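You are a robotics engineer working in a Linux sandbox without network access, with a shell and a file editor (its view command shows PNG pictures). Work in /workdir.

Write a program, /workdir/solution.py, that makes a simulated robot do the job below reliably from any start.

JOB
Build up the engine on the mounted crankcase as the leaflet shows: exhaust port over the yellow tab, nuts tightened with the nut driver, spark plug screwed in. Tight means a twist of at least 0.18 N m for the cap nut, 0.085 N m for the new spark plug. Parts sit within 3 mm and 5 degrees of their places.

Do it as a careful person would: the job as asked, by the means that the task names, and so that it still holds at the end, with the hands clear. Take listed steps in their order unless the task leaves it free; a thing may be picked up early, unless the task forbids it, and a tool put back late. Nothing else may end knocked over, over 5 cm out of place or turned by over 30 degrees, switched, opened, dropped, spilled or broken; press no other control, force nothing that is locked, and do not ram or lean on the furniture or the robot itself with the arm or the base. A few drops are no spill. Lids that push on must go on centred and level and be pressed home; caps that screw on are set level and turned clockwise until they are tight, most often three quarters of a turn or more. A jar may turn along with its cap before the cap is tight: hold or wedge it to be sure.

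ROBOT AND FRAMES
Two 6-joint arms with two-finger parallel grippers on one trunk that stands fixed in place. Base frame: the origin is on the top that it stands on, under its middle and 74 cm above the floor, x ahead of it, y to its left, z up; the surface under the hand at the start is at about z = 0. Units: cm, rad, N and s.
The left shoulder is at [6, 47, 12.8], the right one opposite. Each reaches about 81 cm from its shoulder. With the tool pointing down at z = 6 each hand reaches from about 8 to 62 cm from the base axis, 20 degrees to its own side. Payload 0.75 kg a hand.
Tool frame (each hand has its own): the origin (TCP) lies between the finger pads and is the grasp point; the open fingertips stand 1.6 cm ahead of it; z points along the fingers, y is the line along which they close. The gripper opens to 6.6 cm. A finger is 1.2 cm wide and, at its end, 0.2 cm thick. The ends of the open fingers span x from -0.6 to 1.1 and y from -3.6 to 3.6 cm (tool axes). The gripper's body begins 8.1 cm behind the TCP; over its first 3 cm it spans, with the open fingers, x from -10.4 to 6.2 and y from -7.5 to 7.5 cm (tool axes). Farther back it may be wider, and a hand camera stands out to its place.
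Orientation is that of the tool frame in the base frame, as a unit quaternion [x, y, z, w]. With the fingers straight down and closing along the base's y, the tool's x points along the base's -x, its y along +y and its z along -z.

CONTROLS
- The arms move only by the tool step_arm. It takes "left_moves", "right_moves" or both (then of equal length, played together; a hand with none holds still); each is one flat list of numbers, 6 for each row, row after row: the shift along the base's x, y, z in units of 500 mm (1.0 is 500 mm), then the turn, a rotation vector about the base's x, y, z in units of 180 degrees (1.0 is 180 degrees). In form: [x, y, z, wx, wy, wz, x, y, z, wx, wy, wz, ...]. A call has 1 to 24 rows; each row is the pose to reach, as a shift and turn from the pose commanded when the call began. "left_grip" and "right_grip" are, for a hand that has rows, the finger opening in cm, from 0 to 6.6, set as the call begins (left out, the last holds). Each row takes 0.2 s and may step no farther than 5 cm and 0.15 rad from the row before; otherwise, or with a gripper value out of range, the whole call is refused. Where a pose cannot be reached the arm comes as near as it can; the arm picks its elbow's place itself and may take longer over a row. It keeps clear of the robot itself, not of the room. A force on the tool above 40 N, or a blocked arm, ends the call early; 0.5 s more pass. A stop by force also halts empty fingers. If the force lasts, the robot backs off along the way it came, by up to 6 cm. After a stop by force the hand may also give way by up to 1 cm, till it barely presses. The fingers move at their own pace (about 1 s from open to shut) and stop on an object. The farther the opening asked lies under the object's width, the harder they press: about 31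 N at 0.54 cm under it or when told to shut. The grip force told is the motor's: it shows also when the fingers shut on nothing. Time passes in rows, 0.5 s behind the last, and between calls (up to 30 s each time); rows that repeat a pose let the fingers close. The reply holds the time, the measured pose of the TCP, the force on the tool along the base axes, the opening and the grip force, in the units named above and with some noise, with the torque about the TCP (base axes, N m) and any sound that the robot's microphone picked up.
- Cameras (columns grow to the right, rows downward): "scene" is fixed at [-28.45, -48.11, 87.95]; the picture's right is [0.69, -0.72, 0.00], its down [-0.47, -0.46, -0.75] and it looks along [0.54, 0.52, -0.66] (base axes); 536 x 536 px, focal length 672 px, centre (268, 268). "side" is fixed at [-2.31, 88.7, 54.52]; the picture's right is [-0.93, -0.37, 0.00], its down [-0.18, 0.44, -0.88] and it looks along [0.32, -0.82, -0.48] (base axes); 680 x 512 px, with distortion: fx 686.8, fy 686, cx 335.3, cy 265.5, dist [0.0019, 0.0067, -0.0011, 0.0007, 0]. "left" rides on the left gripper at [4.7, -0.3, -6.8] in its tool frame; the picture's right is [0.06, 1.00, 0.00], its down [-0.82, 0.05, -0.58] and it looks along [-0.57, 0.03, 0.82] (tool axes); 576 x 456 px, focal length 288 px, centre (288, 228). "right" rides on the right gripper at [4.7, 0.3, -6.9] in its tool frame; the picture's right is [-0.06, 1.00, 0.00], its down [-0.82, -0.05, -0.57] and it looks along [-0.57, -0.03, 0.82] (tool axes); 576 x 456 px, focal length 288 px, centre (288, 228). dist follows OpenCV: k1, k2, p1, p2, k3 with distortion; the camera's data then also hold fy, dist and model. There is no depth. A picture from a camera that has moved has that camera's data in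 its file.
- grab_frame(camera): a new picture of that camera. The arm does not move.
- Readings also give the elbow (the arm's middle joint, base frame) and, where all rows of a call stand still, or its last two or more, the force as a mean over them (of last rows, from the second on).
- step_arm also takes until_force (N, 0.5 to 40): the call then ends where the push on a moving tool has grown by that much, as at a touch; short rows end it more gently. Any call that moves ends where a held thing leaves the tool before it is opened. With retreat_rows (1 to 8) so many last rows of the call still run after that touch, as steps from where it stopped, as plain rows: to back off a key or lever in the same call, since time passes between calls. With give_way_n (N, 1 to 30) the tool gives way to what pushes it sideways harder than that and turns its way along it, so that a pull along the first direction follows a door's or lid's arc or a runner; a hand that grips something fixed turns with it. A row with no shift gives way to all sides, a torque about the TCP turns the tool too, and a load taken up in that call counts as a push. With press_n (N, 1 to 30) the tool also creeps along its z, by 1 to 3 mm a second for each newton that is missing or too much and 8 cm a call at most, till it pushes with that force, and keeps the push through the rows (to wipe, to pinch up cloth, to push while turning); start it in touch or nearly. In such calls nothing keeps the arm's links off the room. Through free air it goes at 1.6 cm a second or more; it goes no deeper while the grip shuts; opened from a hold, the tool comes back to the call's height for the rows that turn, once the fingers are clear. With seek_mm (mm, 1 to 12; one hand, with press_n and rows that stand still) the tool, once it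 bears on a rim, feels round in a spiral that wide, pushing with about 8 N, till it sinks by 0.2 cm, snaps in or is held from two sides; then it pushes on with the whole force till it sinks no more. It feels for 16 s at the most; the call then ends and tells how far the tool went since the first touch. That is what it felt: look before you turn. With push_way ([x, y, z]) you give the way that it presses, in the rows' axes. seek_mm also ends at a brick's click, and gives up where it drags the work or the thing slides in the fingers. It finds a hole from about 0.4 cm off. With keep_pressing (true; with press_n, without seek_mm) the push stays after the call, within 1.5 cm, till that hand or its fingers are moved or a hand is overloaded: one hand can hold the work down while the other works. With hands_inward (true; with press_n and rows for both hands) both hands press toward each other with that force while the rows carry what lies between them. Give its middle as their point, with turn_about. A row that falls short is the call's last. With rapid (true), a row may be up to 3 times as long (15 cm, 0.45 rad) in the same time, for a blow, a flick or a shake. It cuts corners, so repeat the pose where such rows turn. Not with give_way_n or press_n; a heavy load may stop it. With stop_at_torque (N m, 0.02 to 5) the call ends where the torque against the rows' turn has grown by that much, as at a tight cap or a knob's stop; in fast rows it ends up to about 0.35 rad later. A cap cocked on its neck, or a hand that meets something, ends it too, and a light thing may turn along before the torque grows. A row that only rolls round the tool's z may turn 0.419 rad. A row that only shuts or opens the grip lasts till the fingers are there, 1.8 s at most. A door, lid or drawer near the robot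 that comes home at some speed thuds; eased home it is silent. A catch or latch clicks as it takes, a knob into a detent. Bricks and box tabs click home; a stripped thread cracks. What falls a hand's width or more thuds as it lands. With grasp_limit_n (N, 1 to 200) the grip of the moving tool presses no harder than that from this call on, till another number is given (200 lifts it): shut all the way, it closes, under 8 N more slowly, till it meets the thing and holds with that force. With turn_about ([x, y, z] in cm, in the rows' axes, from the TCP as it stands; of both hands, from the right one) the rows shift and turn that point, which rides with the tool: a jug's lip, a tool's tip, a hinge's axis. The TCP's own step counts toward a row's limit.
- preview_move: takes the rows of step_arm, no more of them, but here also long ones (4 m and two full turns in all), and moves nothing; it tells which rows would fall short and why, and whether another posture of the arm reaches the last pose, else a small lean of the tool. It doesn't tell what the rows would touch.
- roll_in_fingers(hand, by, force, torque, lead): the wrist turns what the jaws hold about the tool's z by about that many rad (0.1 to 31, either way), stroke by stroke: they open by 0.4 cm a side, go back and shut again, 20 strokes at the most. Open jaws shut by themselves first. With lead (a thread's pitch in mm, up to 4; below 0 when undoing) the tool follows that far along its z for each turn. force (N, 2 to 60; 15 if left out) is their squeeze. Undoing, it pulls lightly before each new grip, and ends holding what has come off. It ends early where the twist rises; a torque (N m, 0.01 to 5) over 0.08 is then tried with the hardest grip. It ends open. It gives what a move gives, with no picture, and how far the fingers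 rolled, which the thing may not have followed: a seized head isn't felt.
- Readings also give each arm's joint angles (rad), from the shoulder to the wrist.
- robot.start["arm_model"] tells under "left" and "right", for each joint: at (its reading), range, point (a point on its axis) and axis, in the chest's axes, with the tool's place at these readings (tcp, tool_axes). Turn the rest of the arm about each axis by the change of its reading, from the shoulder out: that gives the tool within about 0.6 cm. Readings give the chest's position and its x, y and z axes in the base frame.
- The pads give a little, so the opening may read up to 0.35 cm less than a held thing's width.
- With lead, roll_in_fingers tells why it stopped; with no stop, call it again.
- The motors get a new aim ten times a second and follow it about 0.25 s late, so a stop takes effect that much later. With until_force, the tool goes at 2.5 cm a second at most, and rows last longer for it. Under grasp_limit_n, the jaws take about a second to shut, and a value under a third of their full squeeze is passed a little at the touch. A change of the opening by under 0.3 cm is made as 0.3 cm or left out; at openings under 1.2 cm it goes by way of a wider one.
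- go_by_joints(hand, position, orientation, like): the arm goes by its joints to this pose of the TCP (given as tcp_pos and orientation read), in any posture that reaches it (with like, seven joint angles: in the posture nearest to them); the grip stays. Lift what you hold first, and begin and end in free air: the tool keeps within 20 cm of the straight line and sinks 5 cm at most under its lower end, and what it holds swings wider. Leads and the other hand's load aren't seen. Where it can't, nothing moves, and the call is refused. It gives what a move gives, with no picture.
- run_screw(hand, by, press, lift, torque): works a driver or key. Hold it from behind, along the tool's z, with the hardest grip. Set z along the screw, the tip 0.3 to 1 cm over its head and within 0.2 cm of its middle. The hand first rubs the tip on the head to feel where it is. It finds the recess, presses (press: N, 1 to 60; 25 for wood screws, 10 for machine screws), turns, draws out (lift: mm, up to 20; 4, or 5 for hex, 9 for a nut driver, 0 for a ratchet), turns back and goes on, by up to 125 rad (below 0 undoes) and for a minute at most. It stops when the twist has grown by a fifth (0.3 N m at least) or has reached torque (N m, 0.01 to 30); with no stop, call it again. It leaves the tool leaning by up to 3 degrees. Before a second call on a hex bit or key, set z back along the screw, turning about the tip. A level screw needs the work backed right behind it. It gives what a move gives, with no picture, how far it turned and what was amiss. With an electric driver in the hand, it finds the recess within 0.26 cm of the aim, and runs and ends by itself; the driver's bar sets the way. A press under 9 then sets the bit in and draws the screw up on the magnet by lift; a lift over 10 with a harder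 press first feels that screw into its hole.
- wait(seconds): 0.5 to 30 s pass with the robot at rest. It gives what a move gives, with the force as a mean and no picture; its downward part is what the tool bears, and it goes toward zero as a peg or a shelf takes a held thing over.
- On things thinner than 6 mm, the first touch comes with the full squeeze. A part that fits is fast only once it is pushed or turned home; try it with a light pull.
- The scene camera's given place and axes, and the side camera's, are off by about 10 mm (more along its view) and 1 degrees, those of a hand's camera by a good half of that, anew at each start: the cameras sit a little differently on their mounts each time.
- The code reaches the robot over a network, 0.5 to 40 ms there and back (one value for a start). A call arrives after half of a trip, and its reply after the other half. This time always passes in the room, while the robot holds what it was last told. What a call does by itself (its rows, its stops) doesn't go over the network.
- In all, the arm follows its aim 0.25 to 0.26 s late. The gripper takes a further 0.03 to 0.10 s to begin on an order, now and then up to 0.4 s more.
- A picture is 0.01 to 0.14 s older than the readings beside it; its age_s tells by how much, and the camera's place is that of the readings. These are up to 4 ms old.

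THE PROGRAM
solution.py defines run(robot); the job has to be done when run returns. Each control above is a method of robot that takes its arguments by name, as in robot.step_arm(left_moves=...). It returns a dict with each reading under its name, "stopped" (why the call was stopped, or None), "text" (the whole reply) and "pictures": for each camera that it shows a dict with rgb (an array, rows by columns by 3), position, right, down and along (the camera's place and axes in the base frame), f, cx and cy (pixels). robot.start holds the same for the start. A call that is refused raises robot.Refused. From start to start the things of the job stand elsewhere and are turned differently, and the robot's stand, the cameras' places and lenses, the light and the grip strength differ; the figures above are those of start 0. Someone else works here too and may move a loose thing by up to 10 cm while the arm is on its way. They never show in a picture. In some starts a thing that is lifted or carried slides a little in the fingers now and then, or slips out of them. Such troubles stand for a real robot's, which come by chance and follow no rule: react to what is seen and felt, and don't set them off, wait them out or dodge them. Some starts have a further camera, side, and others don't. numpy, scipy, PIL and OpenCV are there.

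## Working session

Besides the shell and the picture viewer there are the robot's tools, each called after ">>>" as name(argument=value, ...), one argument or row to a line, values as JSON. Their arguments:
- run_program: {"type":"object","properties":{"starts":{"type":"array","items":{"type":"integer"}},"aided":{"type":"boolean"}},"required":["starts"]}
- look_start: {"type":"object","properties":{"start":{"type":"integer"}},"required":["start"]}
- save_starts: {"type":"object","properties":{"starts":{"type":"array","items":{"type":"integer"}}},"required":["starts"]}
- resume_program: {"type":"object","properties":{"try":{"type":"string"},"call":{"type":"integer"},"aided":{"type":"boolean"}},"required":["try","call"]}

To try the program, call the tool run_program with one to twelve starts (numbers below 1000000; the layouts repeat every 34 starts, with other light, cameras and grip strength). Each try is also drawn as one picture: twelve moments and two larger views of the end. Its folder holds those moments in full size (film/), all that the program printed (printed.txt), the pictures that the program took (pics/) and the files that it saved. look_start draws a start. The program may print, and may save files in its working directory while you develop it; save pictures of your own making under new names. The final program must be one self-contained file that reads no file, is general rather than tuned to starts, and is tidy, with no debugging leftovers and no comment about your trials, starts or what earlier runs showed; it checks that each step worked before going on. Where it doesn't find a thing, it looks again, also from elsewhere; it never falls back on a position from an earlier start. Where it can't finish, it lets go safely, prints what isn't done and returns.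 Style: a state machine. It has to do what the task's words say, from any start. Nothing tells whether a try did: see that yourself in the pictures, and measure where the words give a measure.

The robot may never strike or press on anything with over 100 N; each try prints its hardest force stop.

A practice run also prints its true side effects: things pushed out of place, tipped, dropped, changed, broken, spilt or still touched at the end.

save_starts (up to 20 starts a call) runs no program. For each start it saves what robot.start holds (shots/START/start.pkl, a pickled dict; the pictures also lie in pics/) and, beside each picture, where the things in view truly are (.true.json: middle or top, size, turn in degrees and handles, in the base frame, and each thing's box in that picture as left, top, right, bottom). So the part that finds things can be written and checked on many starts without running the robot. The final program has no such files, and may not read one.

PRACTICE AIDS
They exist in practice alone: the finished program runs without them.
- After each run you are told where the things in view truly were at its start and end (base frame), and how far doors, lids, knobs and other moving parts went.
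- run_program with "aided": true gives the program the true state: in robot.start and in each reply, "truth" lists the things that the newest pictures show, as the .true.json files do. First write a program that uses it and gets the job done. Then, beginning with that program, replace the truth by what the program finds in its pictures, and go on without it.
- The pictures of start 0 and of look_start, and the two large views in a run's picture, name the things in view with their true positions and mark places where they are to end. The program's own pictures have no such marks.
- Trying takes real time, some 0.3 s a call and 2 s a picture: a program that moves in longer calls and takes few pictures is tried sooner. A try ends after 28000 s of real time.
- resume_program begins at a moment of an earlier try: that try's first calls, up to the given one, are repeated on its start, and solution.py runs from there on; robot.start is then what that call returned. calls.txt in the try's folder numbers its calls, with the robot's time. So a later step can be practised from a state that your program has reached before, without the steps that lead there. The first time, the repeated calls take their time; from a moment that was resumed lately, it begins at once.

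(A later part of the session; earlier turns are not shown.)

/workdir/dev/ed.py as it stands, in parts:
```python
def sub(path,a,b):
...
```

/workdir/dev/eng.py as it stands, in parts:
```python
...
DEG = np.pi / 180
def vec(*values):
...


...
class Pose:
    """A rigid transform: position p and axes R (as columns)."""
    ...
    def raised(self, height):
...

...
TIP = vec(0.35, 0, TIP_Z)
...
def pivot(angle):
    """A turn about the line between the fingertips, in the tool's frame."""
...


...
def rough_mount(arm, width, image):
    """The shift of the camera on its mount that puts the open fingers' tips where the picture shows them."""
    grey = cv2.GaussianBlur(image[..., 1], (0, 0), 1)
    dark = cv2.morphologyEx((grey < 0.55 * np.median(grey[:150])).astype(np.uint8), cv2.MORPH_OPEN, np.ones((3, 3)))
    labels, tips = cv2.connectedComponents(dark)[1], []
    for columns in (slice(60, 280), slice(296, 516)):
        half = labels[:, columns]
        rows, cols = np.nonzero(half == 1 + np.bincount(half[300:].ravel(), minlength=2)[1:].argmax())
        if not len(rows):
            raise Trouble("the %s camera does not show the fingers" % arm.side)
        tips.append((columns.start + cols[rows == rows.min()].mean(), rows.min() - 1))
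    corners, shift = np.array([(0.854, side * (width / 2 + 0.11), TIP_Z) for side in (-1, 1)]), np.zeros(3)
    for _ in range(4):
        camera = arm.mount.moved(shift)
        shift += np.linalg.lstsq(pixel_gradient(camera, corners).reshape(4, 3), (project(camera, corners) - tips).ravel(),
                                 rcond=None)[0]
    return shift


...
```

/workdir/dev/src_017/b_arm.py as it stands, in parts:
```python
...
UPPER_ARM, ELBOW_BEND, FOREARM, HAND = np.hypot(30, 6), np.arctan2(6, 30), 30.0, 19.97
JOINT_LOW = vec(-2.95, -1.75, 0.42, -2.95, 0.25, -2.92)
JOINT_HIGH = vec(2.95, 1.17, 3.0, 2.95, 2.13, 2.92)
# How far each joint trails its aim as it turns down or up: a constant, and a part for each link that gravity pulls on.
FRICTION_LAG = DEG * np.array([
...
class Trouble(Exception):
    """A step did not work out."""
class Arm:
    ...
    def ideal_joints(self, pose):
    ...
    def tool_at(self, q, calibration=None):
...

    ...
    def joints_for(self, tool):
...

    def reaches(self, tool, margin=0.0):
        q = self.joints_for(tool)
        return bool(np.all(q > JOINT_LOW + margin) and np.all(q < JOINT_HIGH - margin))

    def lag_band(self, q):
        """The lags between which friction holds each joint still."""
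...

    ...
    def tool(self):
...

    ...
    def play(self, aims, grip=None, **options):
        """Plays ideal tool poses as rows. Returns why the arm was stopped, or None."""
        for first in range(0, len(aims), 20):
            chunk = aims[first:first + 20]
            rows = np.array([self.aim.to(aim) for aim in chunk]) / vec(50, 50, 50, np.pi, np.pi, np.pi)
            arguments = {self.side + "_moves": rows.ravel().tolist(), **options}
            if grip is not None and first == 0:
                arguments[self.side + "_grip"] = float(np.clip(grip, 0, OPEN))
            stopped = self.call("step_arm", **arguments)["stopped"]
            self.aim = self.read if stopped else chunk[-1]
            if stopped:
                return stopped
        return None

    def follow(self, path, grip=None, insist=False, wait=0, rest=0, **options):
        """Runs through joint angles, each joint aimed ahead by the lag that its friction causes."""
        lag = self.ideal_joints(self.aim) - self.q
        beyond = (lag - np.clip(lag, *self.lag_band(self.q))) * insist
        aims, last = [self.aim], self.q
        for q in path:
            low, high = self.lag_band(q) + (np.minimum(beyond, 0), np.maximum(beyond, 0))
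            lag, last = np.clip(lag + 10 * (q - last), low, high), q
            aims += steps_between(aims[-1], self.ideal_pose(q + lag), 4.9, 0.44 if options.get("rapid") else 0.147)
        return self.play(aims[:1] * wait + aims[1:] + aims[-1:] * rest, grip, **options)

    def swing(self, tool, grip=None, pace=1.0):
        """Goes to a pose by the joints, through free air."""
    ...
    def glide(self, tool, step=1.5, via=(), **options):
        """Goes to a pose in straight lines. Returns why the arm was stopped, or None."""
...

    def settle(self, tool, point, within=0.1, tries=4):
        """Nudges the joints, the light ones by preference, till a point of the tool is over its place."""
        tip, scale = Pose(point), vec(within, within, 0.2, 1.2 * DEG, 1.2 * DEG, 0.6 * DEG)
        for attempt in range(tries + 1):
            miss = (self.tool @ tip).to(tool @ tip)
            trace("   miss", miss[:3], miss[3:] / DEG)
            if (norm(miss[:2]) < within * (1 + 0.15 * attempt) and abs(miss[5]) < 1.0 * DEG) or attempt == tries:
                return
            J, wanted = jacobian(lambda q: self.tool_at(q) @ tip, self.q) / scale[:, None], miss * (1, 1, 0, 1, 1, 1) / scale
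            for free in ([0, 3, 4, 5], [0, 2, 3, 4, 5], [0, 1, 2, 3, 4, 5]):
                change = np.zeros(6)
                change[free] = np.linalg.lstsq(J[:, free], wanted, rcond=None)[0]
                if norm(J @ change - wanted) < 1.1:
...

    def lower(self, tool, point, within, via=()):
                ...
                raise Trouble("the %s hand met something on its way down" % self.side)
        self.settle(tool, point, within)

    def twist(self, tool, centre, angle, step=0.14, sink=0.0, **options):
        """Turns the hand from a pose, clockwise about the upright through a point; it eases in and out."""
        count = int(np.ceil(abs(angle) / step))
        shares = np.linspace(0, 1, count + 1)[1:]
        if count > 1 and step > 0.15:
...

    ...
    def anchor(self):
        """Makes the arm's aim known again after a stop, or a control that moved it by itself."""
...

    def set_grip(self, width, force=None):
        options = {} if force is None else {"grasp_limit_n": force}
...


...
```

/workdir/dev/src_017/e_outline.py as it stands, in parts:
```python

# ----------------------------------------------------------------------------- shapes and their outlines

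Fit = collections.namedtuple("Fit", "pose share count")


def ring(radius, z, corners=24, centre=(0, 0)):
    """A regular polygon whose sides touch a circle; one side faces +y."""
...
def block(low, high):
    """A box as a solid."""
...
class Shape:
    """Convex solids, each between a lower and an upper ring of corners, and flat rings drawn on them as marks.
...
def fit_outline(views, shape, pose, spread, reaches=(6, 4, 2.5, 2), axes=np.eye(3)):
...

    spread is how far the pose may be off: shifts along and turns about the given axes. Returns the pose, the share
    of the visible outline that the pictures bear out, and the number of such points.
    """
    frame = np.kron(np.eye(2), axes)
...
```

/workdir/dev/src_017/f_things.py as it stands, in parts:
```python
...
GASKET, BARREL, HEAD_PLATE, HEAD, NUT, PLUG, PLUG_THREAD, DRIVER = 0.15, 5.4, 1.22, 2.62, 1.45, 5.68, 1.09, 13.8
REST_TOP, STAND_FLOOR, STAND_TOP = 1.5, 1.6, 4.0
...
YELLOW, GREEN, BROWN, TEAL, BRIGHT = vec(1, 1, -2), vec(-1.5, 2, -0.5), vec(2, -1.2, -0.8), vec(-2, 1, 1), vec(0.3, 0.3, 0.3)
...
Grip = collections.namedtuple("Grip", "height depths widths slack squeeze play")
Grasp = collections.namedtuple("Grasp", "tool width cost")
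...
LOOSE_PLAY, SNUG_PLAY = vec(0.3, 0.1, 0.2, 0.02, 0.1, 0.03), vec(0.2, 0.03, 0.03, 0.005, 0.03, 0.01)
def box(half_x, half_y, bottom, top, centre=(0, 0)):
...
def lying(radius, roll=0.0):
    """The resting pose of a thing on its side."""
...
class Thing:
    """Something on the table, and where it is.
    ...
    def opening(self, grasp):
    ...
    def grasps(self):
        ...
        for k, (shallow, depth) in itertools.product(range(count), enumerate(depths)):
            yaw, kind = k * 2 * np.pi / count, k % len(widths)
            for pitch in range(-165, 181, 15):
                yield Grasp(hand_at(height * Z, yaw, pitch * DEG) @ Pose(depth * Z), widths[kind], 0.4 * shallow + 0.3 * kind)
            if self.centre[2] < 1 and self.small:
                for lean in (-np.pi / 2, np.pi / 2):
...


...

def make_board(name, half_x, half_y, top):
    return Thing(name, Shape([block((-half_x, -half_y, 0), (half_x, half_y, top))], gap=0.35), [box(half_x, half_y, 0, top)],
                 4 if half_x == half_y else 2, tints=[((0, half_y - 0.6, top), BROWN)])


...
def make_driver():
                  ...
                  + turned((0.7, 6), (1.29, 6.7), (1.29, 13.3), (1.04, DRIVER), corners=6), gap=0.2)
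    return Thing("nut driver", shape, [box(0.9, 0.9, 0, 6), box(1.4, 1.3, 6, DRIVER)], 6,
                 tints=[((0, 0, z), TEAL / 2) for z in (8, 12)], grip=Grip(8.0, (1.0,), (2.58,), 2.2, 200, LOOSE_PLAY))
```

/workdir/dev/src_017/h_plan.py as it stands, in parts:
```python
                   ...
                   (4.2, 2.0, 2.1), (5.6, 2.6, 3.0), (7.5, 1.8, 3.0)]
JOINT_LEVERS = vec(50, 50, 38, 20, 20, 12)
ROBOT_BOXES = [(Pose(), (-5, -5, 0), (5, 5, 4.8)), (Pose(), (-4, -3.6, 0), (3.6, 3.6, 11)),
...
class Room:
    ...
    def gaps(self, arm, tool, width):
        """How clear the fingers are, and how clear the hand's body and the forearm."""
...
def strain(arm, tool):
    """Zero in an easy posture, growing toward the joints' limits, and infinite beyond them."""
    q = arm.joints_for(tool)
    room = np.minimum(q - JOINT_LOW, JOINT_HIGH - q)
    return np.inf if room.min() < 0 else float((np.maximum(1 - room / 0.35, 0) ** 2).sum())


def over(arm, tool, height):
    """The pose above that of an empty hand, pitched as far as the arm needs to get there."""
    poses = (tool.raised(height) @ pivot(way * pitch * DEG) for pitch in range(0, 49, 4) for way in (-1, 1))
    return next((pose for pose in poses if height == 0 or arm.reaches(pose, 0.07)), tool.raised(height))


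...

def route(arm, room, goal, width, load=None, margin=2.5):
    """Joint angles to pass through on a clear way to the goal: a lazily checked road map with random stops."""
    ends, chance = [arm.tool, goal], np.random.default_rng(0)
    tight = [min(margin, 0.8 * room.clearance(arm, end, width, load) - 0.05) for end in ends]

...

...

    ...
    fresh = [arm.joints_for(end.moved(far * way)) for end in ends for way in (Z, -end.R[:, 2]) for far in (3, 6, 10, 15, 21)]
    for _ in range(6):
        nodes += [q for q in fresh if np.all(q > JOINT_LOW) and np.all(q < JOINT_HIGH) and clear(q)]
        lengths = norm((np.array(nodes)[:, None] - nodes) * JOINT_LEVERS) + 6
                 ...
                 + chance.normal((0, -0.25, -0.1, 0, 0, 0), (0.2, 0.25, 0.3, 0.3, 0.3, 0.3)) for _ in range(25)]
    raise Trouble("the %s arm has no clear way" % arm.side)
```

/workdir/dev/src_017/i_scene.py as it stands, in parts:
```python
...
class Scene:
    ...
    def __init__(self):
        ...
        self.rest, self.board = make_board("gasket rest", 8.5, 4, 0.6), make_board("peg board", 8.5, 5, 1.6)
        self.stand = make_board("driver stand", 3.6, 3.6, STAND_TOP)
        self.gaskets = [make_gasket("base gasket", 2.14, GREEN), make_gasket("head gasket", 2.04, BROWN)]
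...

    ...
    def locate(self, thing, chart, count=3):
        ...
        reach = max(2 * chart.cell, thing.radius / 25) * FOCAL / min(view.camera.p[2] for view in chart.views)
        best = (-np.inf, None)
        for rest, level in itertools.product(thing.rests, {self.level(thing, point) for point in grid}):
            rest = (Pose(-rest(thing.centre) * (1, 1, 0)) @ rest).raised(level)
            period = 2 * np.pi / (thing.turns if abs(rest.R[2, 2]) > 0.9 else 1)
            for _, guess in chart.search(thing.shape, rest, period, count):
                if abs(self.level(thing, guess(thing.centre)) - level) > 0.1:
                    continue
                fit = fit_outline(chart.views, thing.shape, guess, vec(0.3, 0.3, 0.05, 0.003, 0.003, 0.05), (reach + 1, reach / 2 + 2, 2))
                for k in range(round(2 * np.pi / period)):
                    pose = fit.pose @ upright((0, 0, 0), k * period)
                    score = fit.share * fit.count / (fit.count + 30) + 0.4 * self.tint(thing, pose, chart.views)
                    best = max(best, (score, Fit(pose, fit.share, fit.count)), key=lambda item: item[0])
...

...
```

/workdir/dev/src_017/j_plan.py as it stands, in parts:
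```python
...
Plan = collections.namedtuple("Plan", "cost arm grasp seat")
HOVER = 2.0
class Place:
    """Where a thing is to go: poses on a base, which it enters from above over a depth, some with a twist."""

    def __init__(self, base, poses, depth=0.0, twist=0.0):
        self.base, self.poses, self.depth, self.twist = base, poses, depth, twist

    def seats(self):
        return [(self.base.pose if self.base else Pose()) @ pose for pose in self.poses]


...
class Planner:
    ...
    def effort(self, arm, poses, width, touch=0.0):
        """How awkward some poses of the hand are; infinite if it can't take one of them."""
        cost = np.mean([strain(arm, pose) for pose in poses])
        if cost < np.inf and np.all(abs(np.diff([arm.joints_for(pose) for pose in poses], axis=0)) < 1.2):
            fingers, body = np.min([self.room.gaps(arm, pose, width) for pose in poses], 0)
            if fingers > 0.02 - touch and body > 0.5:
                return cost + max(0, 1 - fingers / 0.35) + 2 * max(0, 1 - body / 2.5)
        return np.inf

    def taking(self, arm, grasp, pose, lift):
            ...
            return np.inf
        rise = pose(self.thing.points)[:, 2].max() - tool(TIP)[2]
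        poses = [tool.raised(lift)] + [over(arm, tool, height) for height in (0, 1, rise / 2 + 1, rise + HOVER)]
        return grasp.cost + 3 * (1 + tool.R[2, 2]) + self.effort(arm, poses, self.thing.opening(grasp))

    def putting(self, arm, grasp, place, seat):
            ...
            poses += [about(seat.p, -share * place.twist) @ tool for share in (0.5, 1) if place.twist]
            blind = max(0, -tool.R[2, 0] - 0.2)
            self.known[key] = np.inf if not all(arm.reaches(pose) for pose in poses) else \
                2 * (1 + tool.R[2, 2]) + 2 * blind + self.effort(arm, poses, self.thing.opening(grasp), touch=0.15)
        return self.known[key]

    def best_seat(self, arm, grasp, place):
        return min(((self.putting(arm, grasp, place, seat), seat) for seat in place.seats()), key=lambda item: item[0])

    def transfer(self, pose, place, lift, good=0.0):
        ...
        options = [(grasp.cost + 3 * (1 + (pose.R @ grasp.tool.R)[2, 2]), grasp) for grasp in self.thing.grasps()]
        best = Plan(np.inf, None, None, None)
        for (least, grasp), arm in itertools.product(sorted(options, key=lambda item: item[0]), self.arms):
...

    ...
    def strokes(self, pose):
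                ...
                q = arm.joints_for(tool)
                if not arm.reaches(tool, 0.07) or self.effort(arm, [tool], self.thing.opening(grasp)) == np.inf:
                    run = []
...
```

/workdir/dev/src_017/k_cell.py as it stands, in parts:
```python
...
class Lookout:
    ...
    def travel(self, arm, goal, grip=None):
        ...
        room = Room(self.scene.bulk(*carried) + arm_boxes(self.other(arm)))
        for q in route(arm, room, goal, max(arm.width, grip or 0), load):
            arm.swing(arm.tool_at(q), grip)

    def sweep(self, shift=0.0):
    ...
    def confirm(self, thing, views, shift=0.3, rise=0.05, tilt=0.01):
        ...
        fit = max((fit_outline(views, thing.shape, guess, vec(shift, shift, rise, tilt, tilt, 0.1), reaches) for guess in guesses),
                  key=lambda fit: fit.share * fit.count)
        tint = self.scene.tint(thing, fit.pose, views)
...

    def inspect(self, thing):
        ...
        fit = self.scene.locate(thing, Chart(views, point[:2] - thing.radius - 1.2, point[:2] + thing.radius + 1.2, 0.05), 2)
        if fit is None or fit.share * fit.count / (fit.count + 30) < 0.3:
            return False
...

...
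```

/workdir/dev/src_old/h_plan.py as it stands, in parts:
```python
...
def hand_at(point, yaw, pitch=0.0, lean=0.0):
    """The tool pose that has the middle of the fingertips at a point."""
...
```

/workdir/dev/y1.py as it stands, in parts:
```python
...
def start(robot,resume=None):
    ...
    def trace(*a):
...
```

```bash
cd /workdir/dev; cat > e1.py <<'EOF'
from ed import sub
# ---- arm
sub('b_arm.py','''JOINT_LOW = vec(-2.95, -1.75, 0.42, -2.95, 0.25, -2.92)
JOINT_HIGH = vec(2.95, 1.17, 3.0, 2.95, 2.13, 2.92)
''','''# Plans keep within these limits; a move that has been begun may pass them by the leeway.
JOINT_LOW = vec(-1.3, -1.75, 0.42, -2.95, 0.25, -2.92)
JOINT_HIGH = vec(2.2, 1.17, 3.0, 2.95, 2.13, 2.92)
LEEWAY = vec(0.04, 0.04, 0.12, 0.04, 0.04, 0.04)
''')
sub('b_arm.py','''    def reaches(self, tool, margin=0.0):
        q = self.joints_for(tool)
        return bool(np.all(q > JOINT_LOW + margin) and np.all(q < JOINT_HIGH - margin))
''','''    def to_spare(self, tool):
        """How far each joint is from its limits at a pose."""
        q = self.joints_for(tool)
        return np.minimum(q - JOINT_LOW, JOINT_HIGH - q)

    def reaches(self, tool, margin=0.0):
        return bool(np.all(self.to_spare(tool) > margin))
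''')
sub('b_arm.py','''        return self.play(aims[:1] * wait + aims[1:] + aims[-1:] * rest, grip, **options)
''','''        stretched = bool(last[2] < 0.65)
        return self.play(aims[:1] * wait + aims[1:] + aims[-1:] * max(rest, stretched), grip, **options)
''')
sub('b_arm.py','''        lag = self.ideal_joints(self.aim) - self.q
        for j in np.flatnonzero(abs(goal - start) > 3 * DEG):
            way = int(goal[j] > start[j])
            self.friction[way, j, 0] += 0.12 * np.clip(lag[j] - self.lag_band(self.q)[way, j], -0.6 * DEG, 0.6 * DEG)
''','''        lag = self.ideal_joints(self.aim) - self.q
        for j in np.flatnonzero(abs(goal - start) > 3 * DEG):
            way = int(goal[j] > start[j])
            self.friction[way, j, 0] += 0.12 * np.clip(lag[j] - self.lag_band(self.q)[way, j], -0.6 * DEG, 0.6 * DEG)
        self.regain()
''')
sub('b_arm.py','''    def settle(self, tool, point, within=0.1, tries=4):''','''    def lift(self, tool, step, via=()):
        """Glides up to a pose in free air."""
        if self.glide(tool, step, via):
            raise Trouble("the %s hand was stopped on its way up" % self.side)
        self.regain()

    def settle(self, tool, point, within=0.1, tries=4):''')
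sub('b_arm.py','''        self.settle(tool, point, within)

''','''        self.regain()
        self.settle(tool, point, within)

''')
sub('b_arm.py','''        count = int(np.ceil(abs(angle) / step))
''','''        count = max(1, int(np.ceil(abs(angle) / step)))
''')
sub('b_arm.py','''    def set_grip(self''','''    def regain(self):
        """Anchors the aim if the arm stands farther from it than friction explains."""
        lag = self.ideal_joints(self.aim) - self.q
        if abs(lag - np.clip(lag, *self.lag_band(self.q))).max() > 1.1 * DEG:
            trace("   regain", (lag - np.clip(lag, *self.lag_band(self.q))) / DEG)
            self.anchor()

    def set_grip(self''')
# ---- outline
sub('e_outline.py','''Fit = collections.namedtuple("Fit", "pose share count")

''','''

class Fit(collections.namedtuple("Fit", "pose share count")):
    """A pose, the share of the visible outline that pictures bear out there, and the number of such points."""

    @property
    def merit(self):
        return self.share * self.count

    @property
    def trust(self):
        return self.merit / (self.count + 30)

''')
sub('e_outline.py','''shapes and their outlines


''','''shapes and their outlines

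''')
sub('e_outline.py','''    spread is how far the pose may be off: shifts along and turns about the given axes. Returns the pose, the share
    of the visible outline that the pictures bear out, and the number of such points.
''','''    spread is how far the pose may be off: shifts along and turns about the given axes.
''')
sub('i_scene.py','score = fit.share * fit.count / (fit.count + 30) + 0.4','score = fit.trust + 0.4')
sub('k_cell.py','key=lambda fit: fit.share * fit.count)','key=lambda fit: fit.merit)')
sub('k_cell.py','fit.share * fit.count / (fit.count + 30) < 0.3','fit.trust < 0.3')
# ---- things
sub('f_things.py','''            yaw, kind = k * 2 * np.pi / count, k % len(widths)
            for pitch in range(-165, 181, 15):
                yield Grasp(hand_at(height * Z, yaw, pitch * DEG) @ Pose(depth * Z), widths[kind], 0.4 * shallow + 0.3 * kind)
''','''            yaw, width = k * 2 * np.pi / count, widths[k % len(widths)]
            cost = 0.4 * shallow + 10 * (width - widths[0]) ** 2
            for pitch in range(-165, 181, 15):
                yield Grasp(hand_at(height * Z, yaw, pitch * DEG) @ Pose(depth * Z), width, cost)
''')
sub('f_things.py','''def make_board(name, half_x, half_y, top):
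    return Thing(name, Shape([block((-half_x, -half_y, 0), (half_x, half_y, top))], gap=0.35), [box(half_x, half_y, 0, top)],
                 4 if half_x == half_y else 2, tints=[((0, half_y - 0.6, top), BROWN)])
''','''def make_board(name, half_x, half_y, top, marks=()):
    shape = Shape([block((-half_x, -half_y, 0), (half_x, half_y, top))], marks, gap=0.35)
    return Thing(name, shape, [box(half_x, half_y, 0, top)], 4 if half_x == half_y else 2, tints=[((0, half_y - 0.6, top), BROWN)])
''')
sub('f_things.py','''    return Thing("nut driver", shape, [box(0.9, 0.9, 0, 6), box(1.4, 1.3, 6, DRIVER)], 6,
                 tints=[((0, 0, z), TEAL / 2) for z in (8, 12)], grip=Grip(8.0, (1.0,), (2.58,), 2.2, 200, LOOSE_PLAY))''',
'''    return Thing("nut driver", shape, [box(0.9, 0.9, 0, 6), box(1.4, 1.3, 6, DRIVER)], 6, (lying(1.29), Pose()),
                 [((0, 0, z), TEAL / 2) for z in (8, 12)], Grip(8.0, (1.0,), (2.58, 2.98), 2.2, 200, LOOSE_PLAY))''')
sub('i_scene.py','make_board("driver stand", 3.6, 3.6, STAND_TOP)','make_board("driver stand", 3.6, 3.6, STAND_TOP, [ring(1.09, STAND_TOP)])')
# ---- keeping clear
sub('h_plan.py','''    """Zero in an easy posture, growing toward the joints' limits, and infinite beyond them."""
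    q = arm.joints_for(tool)
    room = np.minimum(q - JOINT_LOW, JOINT_HIGH - q)
    return np.inf if room.min() < 0 else float((np.maximum(1 - room / 0.35, 0) ** 2).sum())
''','''    """Zero in an easy posture, growing toward the joints' limits, and infinite beyond their leeway."""
    spare = arm.to_spare(tool)
    if np.any(spare < -LEEWAY):
        return np.inf
    return float((np.maximum(1 - spare / 0.35, 0) ** 2 + np.maximum(1 - spare / 0.12, 0)).sum() + FORCED * (spare.min() < 0))
''')
sub('h_plan.py','''    poses = (tool.raised(height) @ pivot(way * pitch * DEG) for pitch in range(0, 49, 4) for way in (-1, 1))
    return next((pose for pose in poses if height == 0 or arm.reaches(pose, 0.07)), tool.raised(height))
''','''    best = (-np.inf, None)
    for pitch, way in itertools.product(range(0, 49, 4), (-1, 1)):
        pose = tool.raised(height) @ pivot(way * pitch * DEG)
        best = max(best, (arm.to_spare(pose).min(), pose), key=lambda item: item[0])
        if best[0] > 0.1 or height == 0:
            break
    return best[1]
''')
sub('h_plan.py','''JOINT_LEVERS =''','''FORCED = 30.0  # the cost of a pose that is possible, but leaves no margin
JOINT_LEVERS =''')
sub('h_plan.py','''def route(arm, room, goal, width, load=None, margin=2.5):
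    """Joint angles to pass through on a clear way to the goal: a lazily checked road map with random stops."""
    ends, chance = [arm.tool, goal], np.random.default_rng(0)
''','''def route(arm, room, goal, width, load, margin):
    """Joint angles to pass through on a clear way to the goal, or None: a lazily checked road map with random stops."""
    ends, chance = [arm.tool, goal], np.random.default_rng(round(10 * margin))
''')
sub('h_plan.py','    for _ in range(6):\n','    for _ in range(4):\n')
sub('h_plan.py','''    raise Trouble("the %s arm has no clear way" % arm.side)
''','''    return None
''')
sub('k_cell.py','''        for q in route(arm, room, goal, max(arm.width, grip or 0), load):
            arm.swing(arm.tool_at(q), grip)
''','''        for margin in (2.5, 1.8, 1.2, 0.8, 0.5):
            way = route(arm, room, goal, max(arm.width, grip or 0), load, margin)
            if way:
                trace("   route", margin, len(way)) if margin < 2.5 else None
                for q in way:
                    arm.swing(arm.tool_at(q), grip, margin / 2.5)
                return
        raise Trouble("the %s arm has no clear way" % arm.side)
''')
# ---- planner
sub('j_plan.py','''    """Where a thing is to go: poses on a base, which it enters from above over a depth, some with a twist."""

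    def __init__(self, base, poses, depth=0.0, twist=0.0):
        self.base, self.poses, self.depth, self.twist = base, poses, depth, twist
''','''    """Where a thing is to go: poses on a base, which it enters from above over a depth, some with a twist.

    entry is the method of the hands that gets the thing in.
    """

    def __init__(self, base, poses, depth=0.0, entry=None, twist=0.0):
        self.base, self.poses, self.depth, self.entry, self.twist = base, poses, depth, entry, twist
''')
sub('j_plan.py','''        cost = np.mean([strain(arm, pose) for pose in poses])
        if cost < np.inf and np.all(abs(np.diff([arm.joints_for(pose) for pose in poses], axis=0)) < 1.2):
            fingers, body = np.min([self.room.gaps(arm, pose, width) for pose in poses], 0)
            if fingers > 0.02 - touch and body > 0.5:
                return cost + max(0, 1 - fingers / 0.35) + 2 * max(0, 1 - body / 2.5)
        return np.inf
''','''        cost = max(strain(arm, pose) for pose in poses)
        if cost < np.inf and np.all(abs(np.diff([arm.joints_for(pose) for pose in poses], axis=0)) < 1.2):
            fingers, body = np.min([self.room.gaps(arm, pose, width) for pose in poses], 0)
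            spare = min(fingers + touch - 0.02, (body - 0.5) / 2)
            if spare > -0.2:
                return cost + max(0, 1 - fingers / 0.35) + 2 * max(0, 1 - body / 2.5) + FORCED * (spare < 0)
        return np.inf

    def way_out(self, arm, tool, pose):
        """Poses of the empty hand on its way up from the thing."""
        rise = max(pose(self.thing.points)[:, 2].max() - tool(TIP)[2], 0)
        return [over(arm, tool, height) for height in (1, rise / 2 + 1, rise + HOVER)]
''')
sub('j_plan.py','''        rise = pose(self.thing.points)[:, 2].max() - tool(TIP)[2]
        poses = [tool.raised(lift)] + [over(arm, tool, height) for height in (0, 1, rise / 2 + 1, rise + HOVER)]
''','''        poses = [tool.raised(lift), tool] + self.way_out(arm, tool, pose)
''')
sub('j_plan.py','''            blind = max(0, -tool.R[2, 0] - 0.2)
            self.known[key] = np.inf if not all(arm.reaches(pose) for pose in poses) else \\
                2 * (1 + tool.R[2, 2]) + 2 * blind + self.effort(arm, poses, self.thing.opening(grasp), touch=0.15)
''','''            self.known[key] = np.inf
            if all(arm.reaches(pose, -LEEWAY) for pose in poses):
                effort = self.effort(arm, poses + self.way_out(arm, poses[-1], seat), self.thing.opening(grasp), touch=0.15)
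                blind = max(0, -tool.R[2, 0] - 0.2)
                self.known[key] = effort + 2 * (1 + tool.R[2, 2]) + 2 * blind
''')
sub('j_plan.py','best = Plan(np.inf, None, None, None)','best = Plan(FORCED, None, None, None)')
sub('j_plan.py','self.thing.opening(grasp)) == np.inf:','self.thing.opening(grasp)) >= FORCED:')
EOF
python3 e1.py; cd ..; python3 build.py; sed -n 1,22p src/e_outline.py
```

```text
# ----------------------------------------------------------------------------- shapes and their outlines


class Fit(collections.namedtuple("Fit", "pose share count")):
    """A pose, the share of the visible outline that pictures bear out there, and the number of such points."""

    @property
    def merit(self):
        return self.share * self.count

    @property
    def trust(self):
        return self.merit / (self.count + 30)


def ring(radius, z, corners=24, centre=(0, 0)):
    """A regular polygon whose sides touch a circle; one side faces +y."""
    angles = np.pi / 2 + (np.arange(corners) + 0.5) * 2 * np.pi / corners
    return np.c_[centre + radius / np.cos(np.pi / corners) * np.c_[np.cos(angles), np.sin(angles)], np.full(corners, z)]
```

```bash
cd /workdir; for n in "peg board" "gasket rest" "driver stand" "nut driver" "crankcase"; do echo $n $(grep -h -m1 "located $n" runs/017_start*/log.txt | awk '{print $NF}'); done; cat runs/017_start0/printed.txt | head -30; ls runs/017_start0
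```

```text
peg board 0.934 0.956 0.925 0.928 0.906 0.917 0.837 0.862 0.951 0.852 0.941 0.917
gasket rest 0.878 0.758 0.918 0.911 0.799 0.987 0.899 0.899 0.914 0.926 0.859 0.966
driver stand 0.88 0.847 0.898 0.912 0.802 0.9 0.856 0.893 0.92 0.895 0.907 0.913
nut driver 0.75 0.782 0.771 0.734 0.749 0.757 0.815 0.806 0.758 0.822 0.826 0.835
crankcase 0.824 0.804 0.764 0.84 0.753 0.856 0.721 0.864 0.813 0.795 0.853 0.805
Done: fit the base gasket.
Done: fit the barrel.
Done: fit the head gasket.
Trouble: the head is not where it was.
Done: fit the head.
Done: start cap nut 1.
Done: start cap nut 2.
Done: start cap nut 3.
Done: start cap nut 4.
Trouble: the nut driver can't be put in its place as it is held.
Trouble: the nut driver can't be put in its place as it is held.
Done: tighten cap nut 1.
Trouble: the nut driver is not where it was.
Trouble: the left arm was stopped on its way.
Trouble: the nut driver is nowhere to be seen.
Trouble: the nut driver is nowhere to be seen.
Trouble: the left arm was stopped on its way.
Trouble: the left arm was stopped on its way.
Trouble: the left arm was stopped on its way.
Trouble: the left arm was stopped on its way.
Trouble: the left arm was stopped on its way.
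Trouble: the left arm was stopped on its way.
Not done: screw in the spark plug.
calls.txt
eng_used.py
film
film.png
log.txt
moves.pkl
pics
printed.txt
snap_0.pkl
snap_1.pkl
snap_2.pkl
snap_3.pkl
snap_4.pkl
snap_5.pkl
snap_6.pkl
snap_7.pkl
snap_8.pkl
snap_9.pkl
solution.py
```

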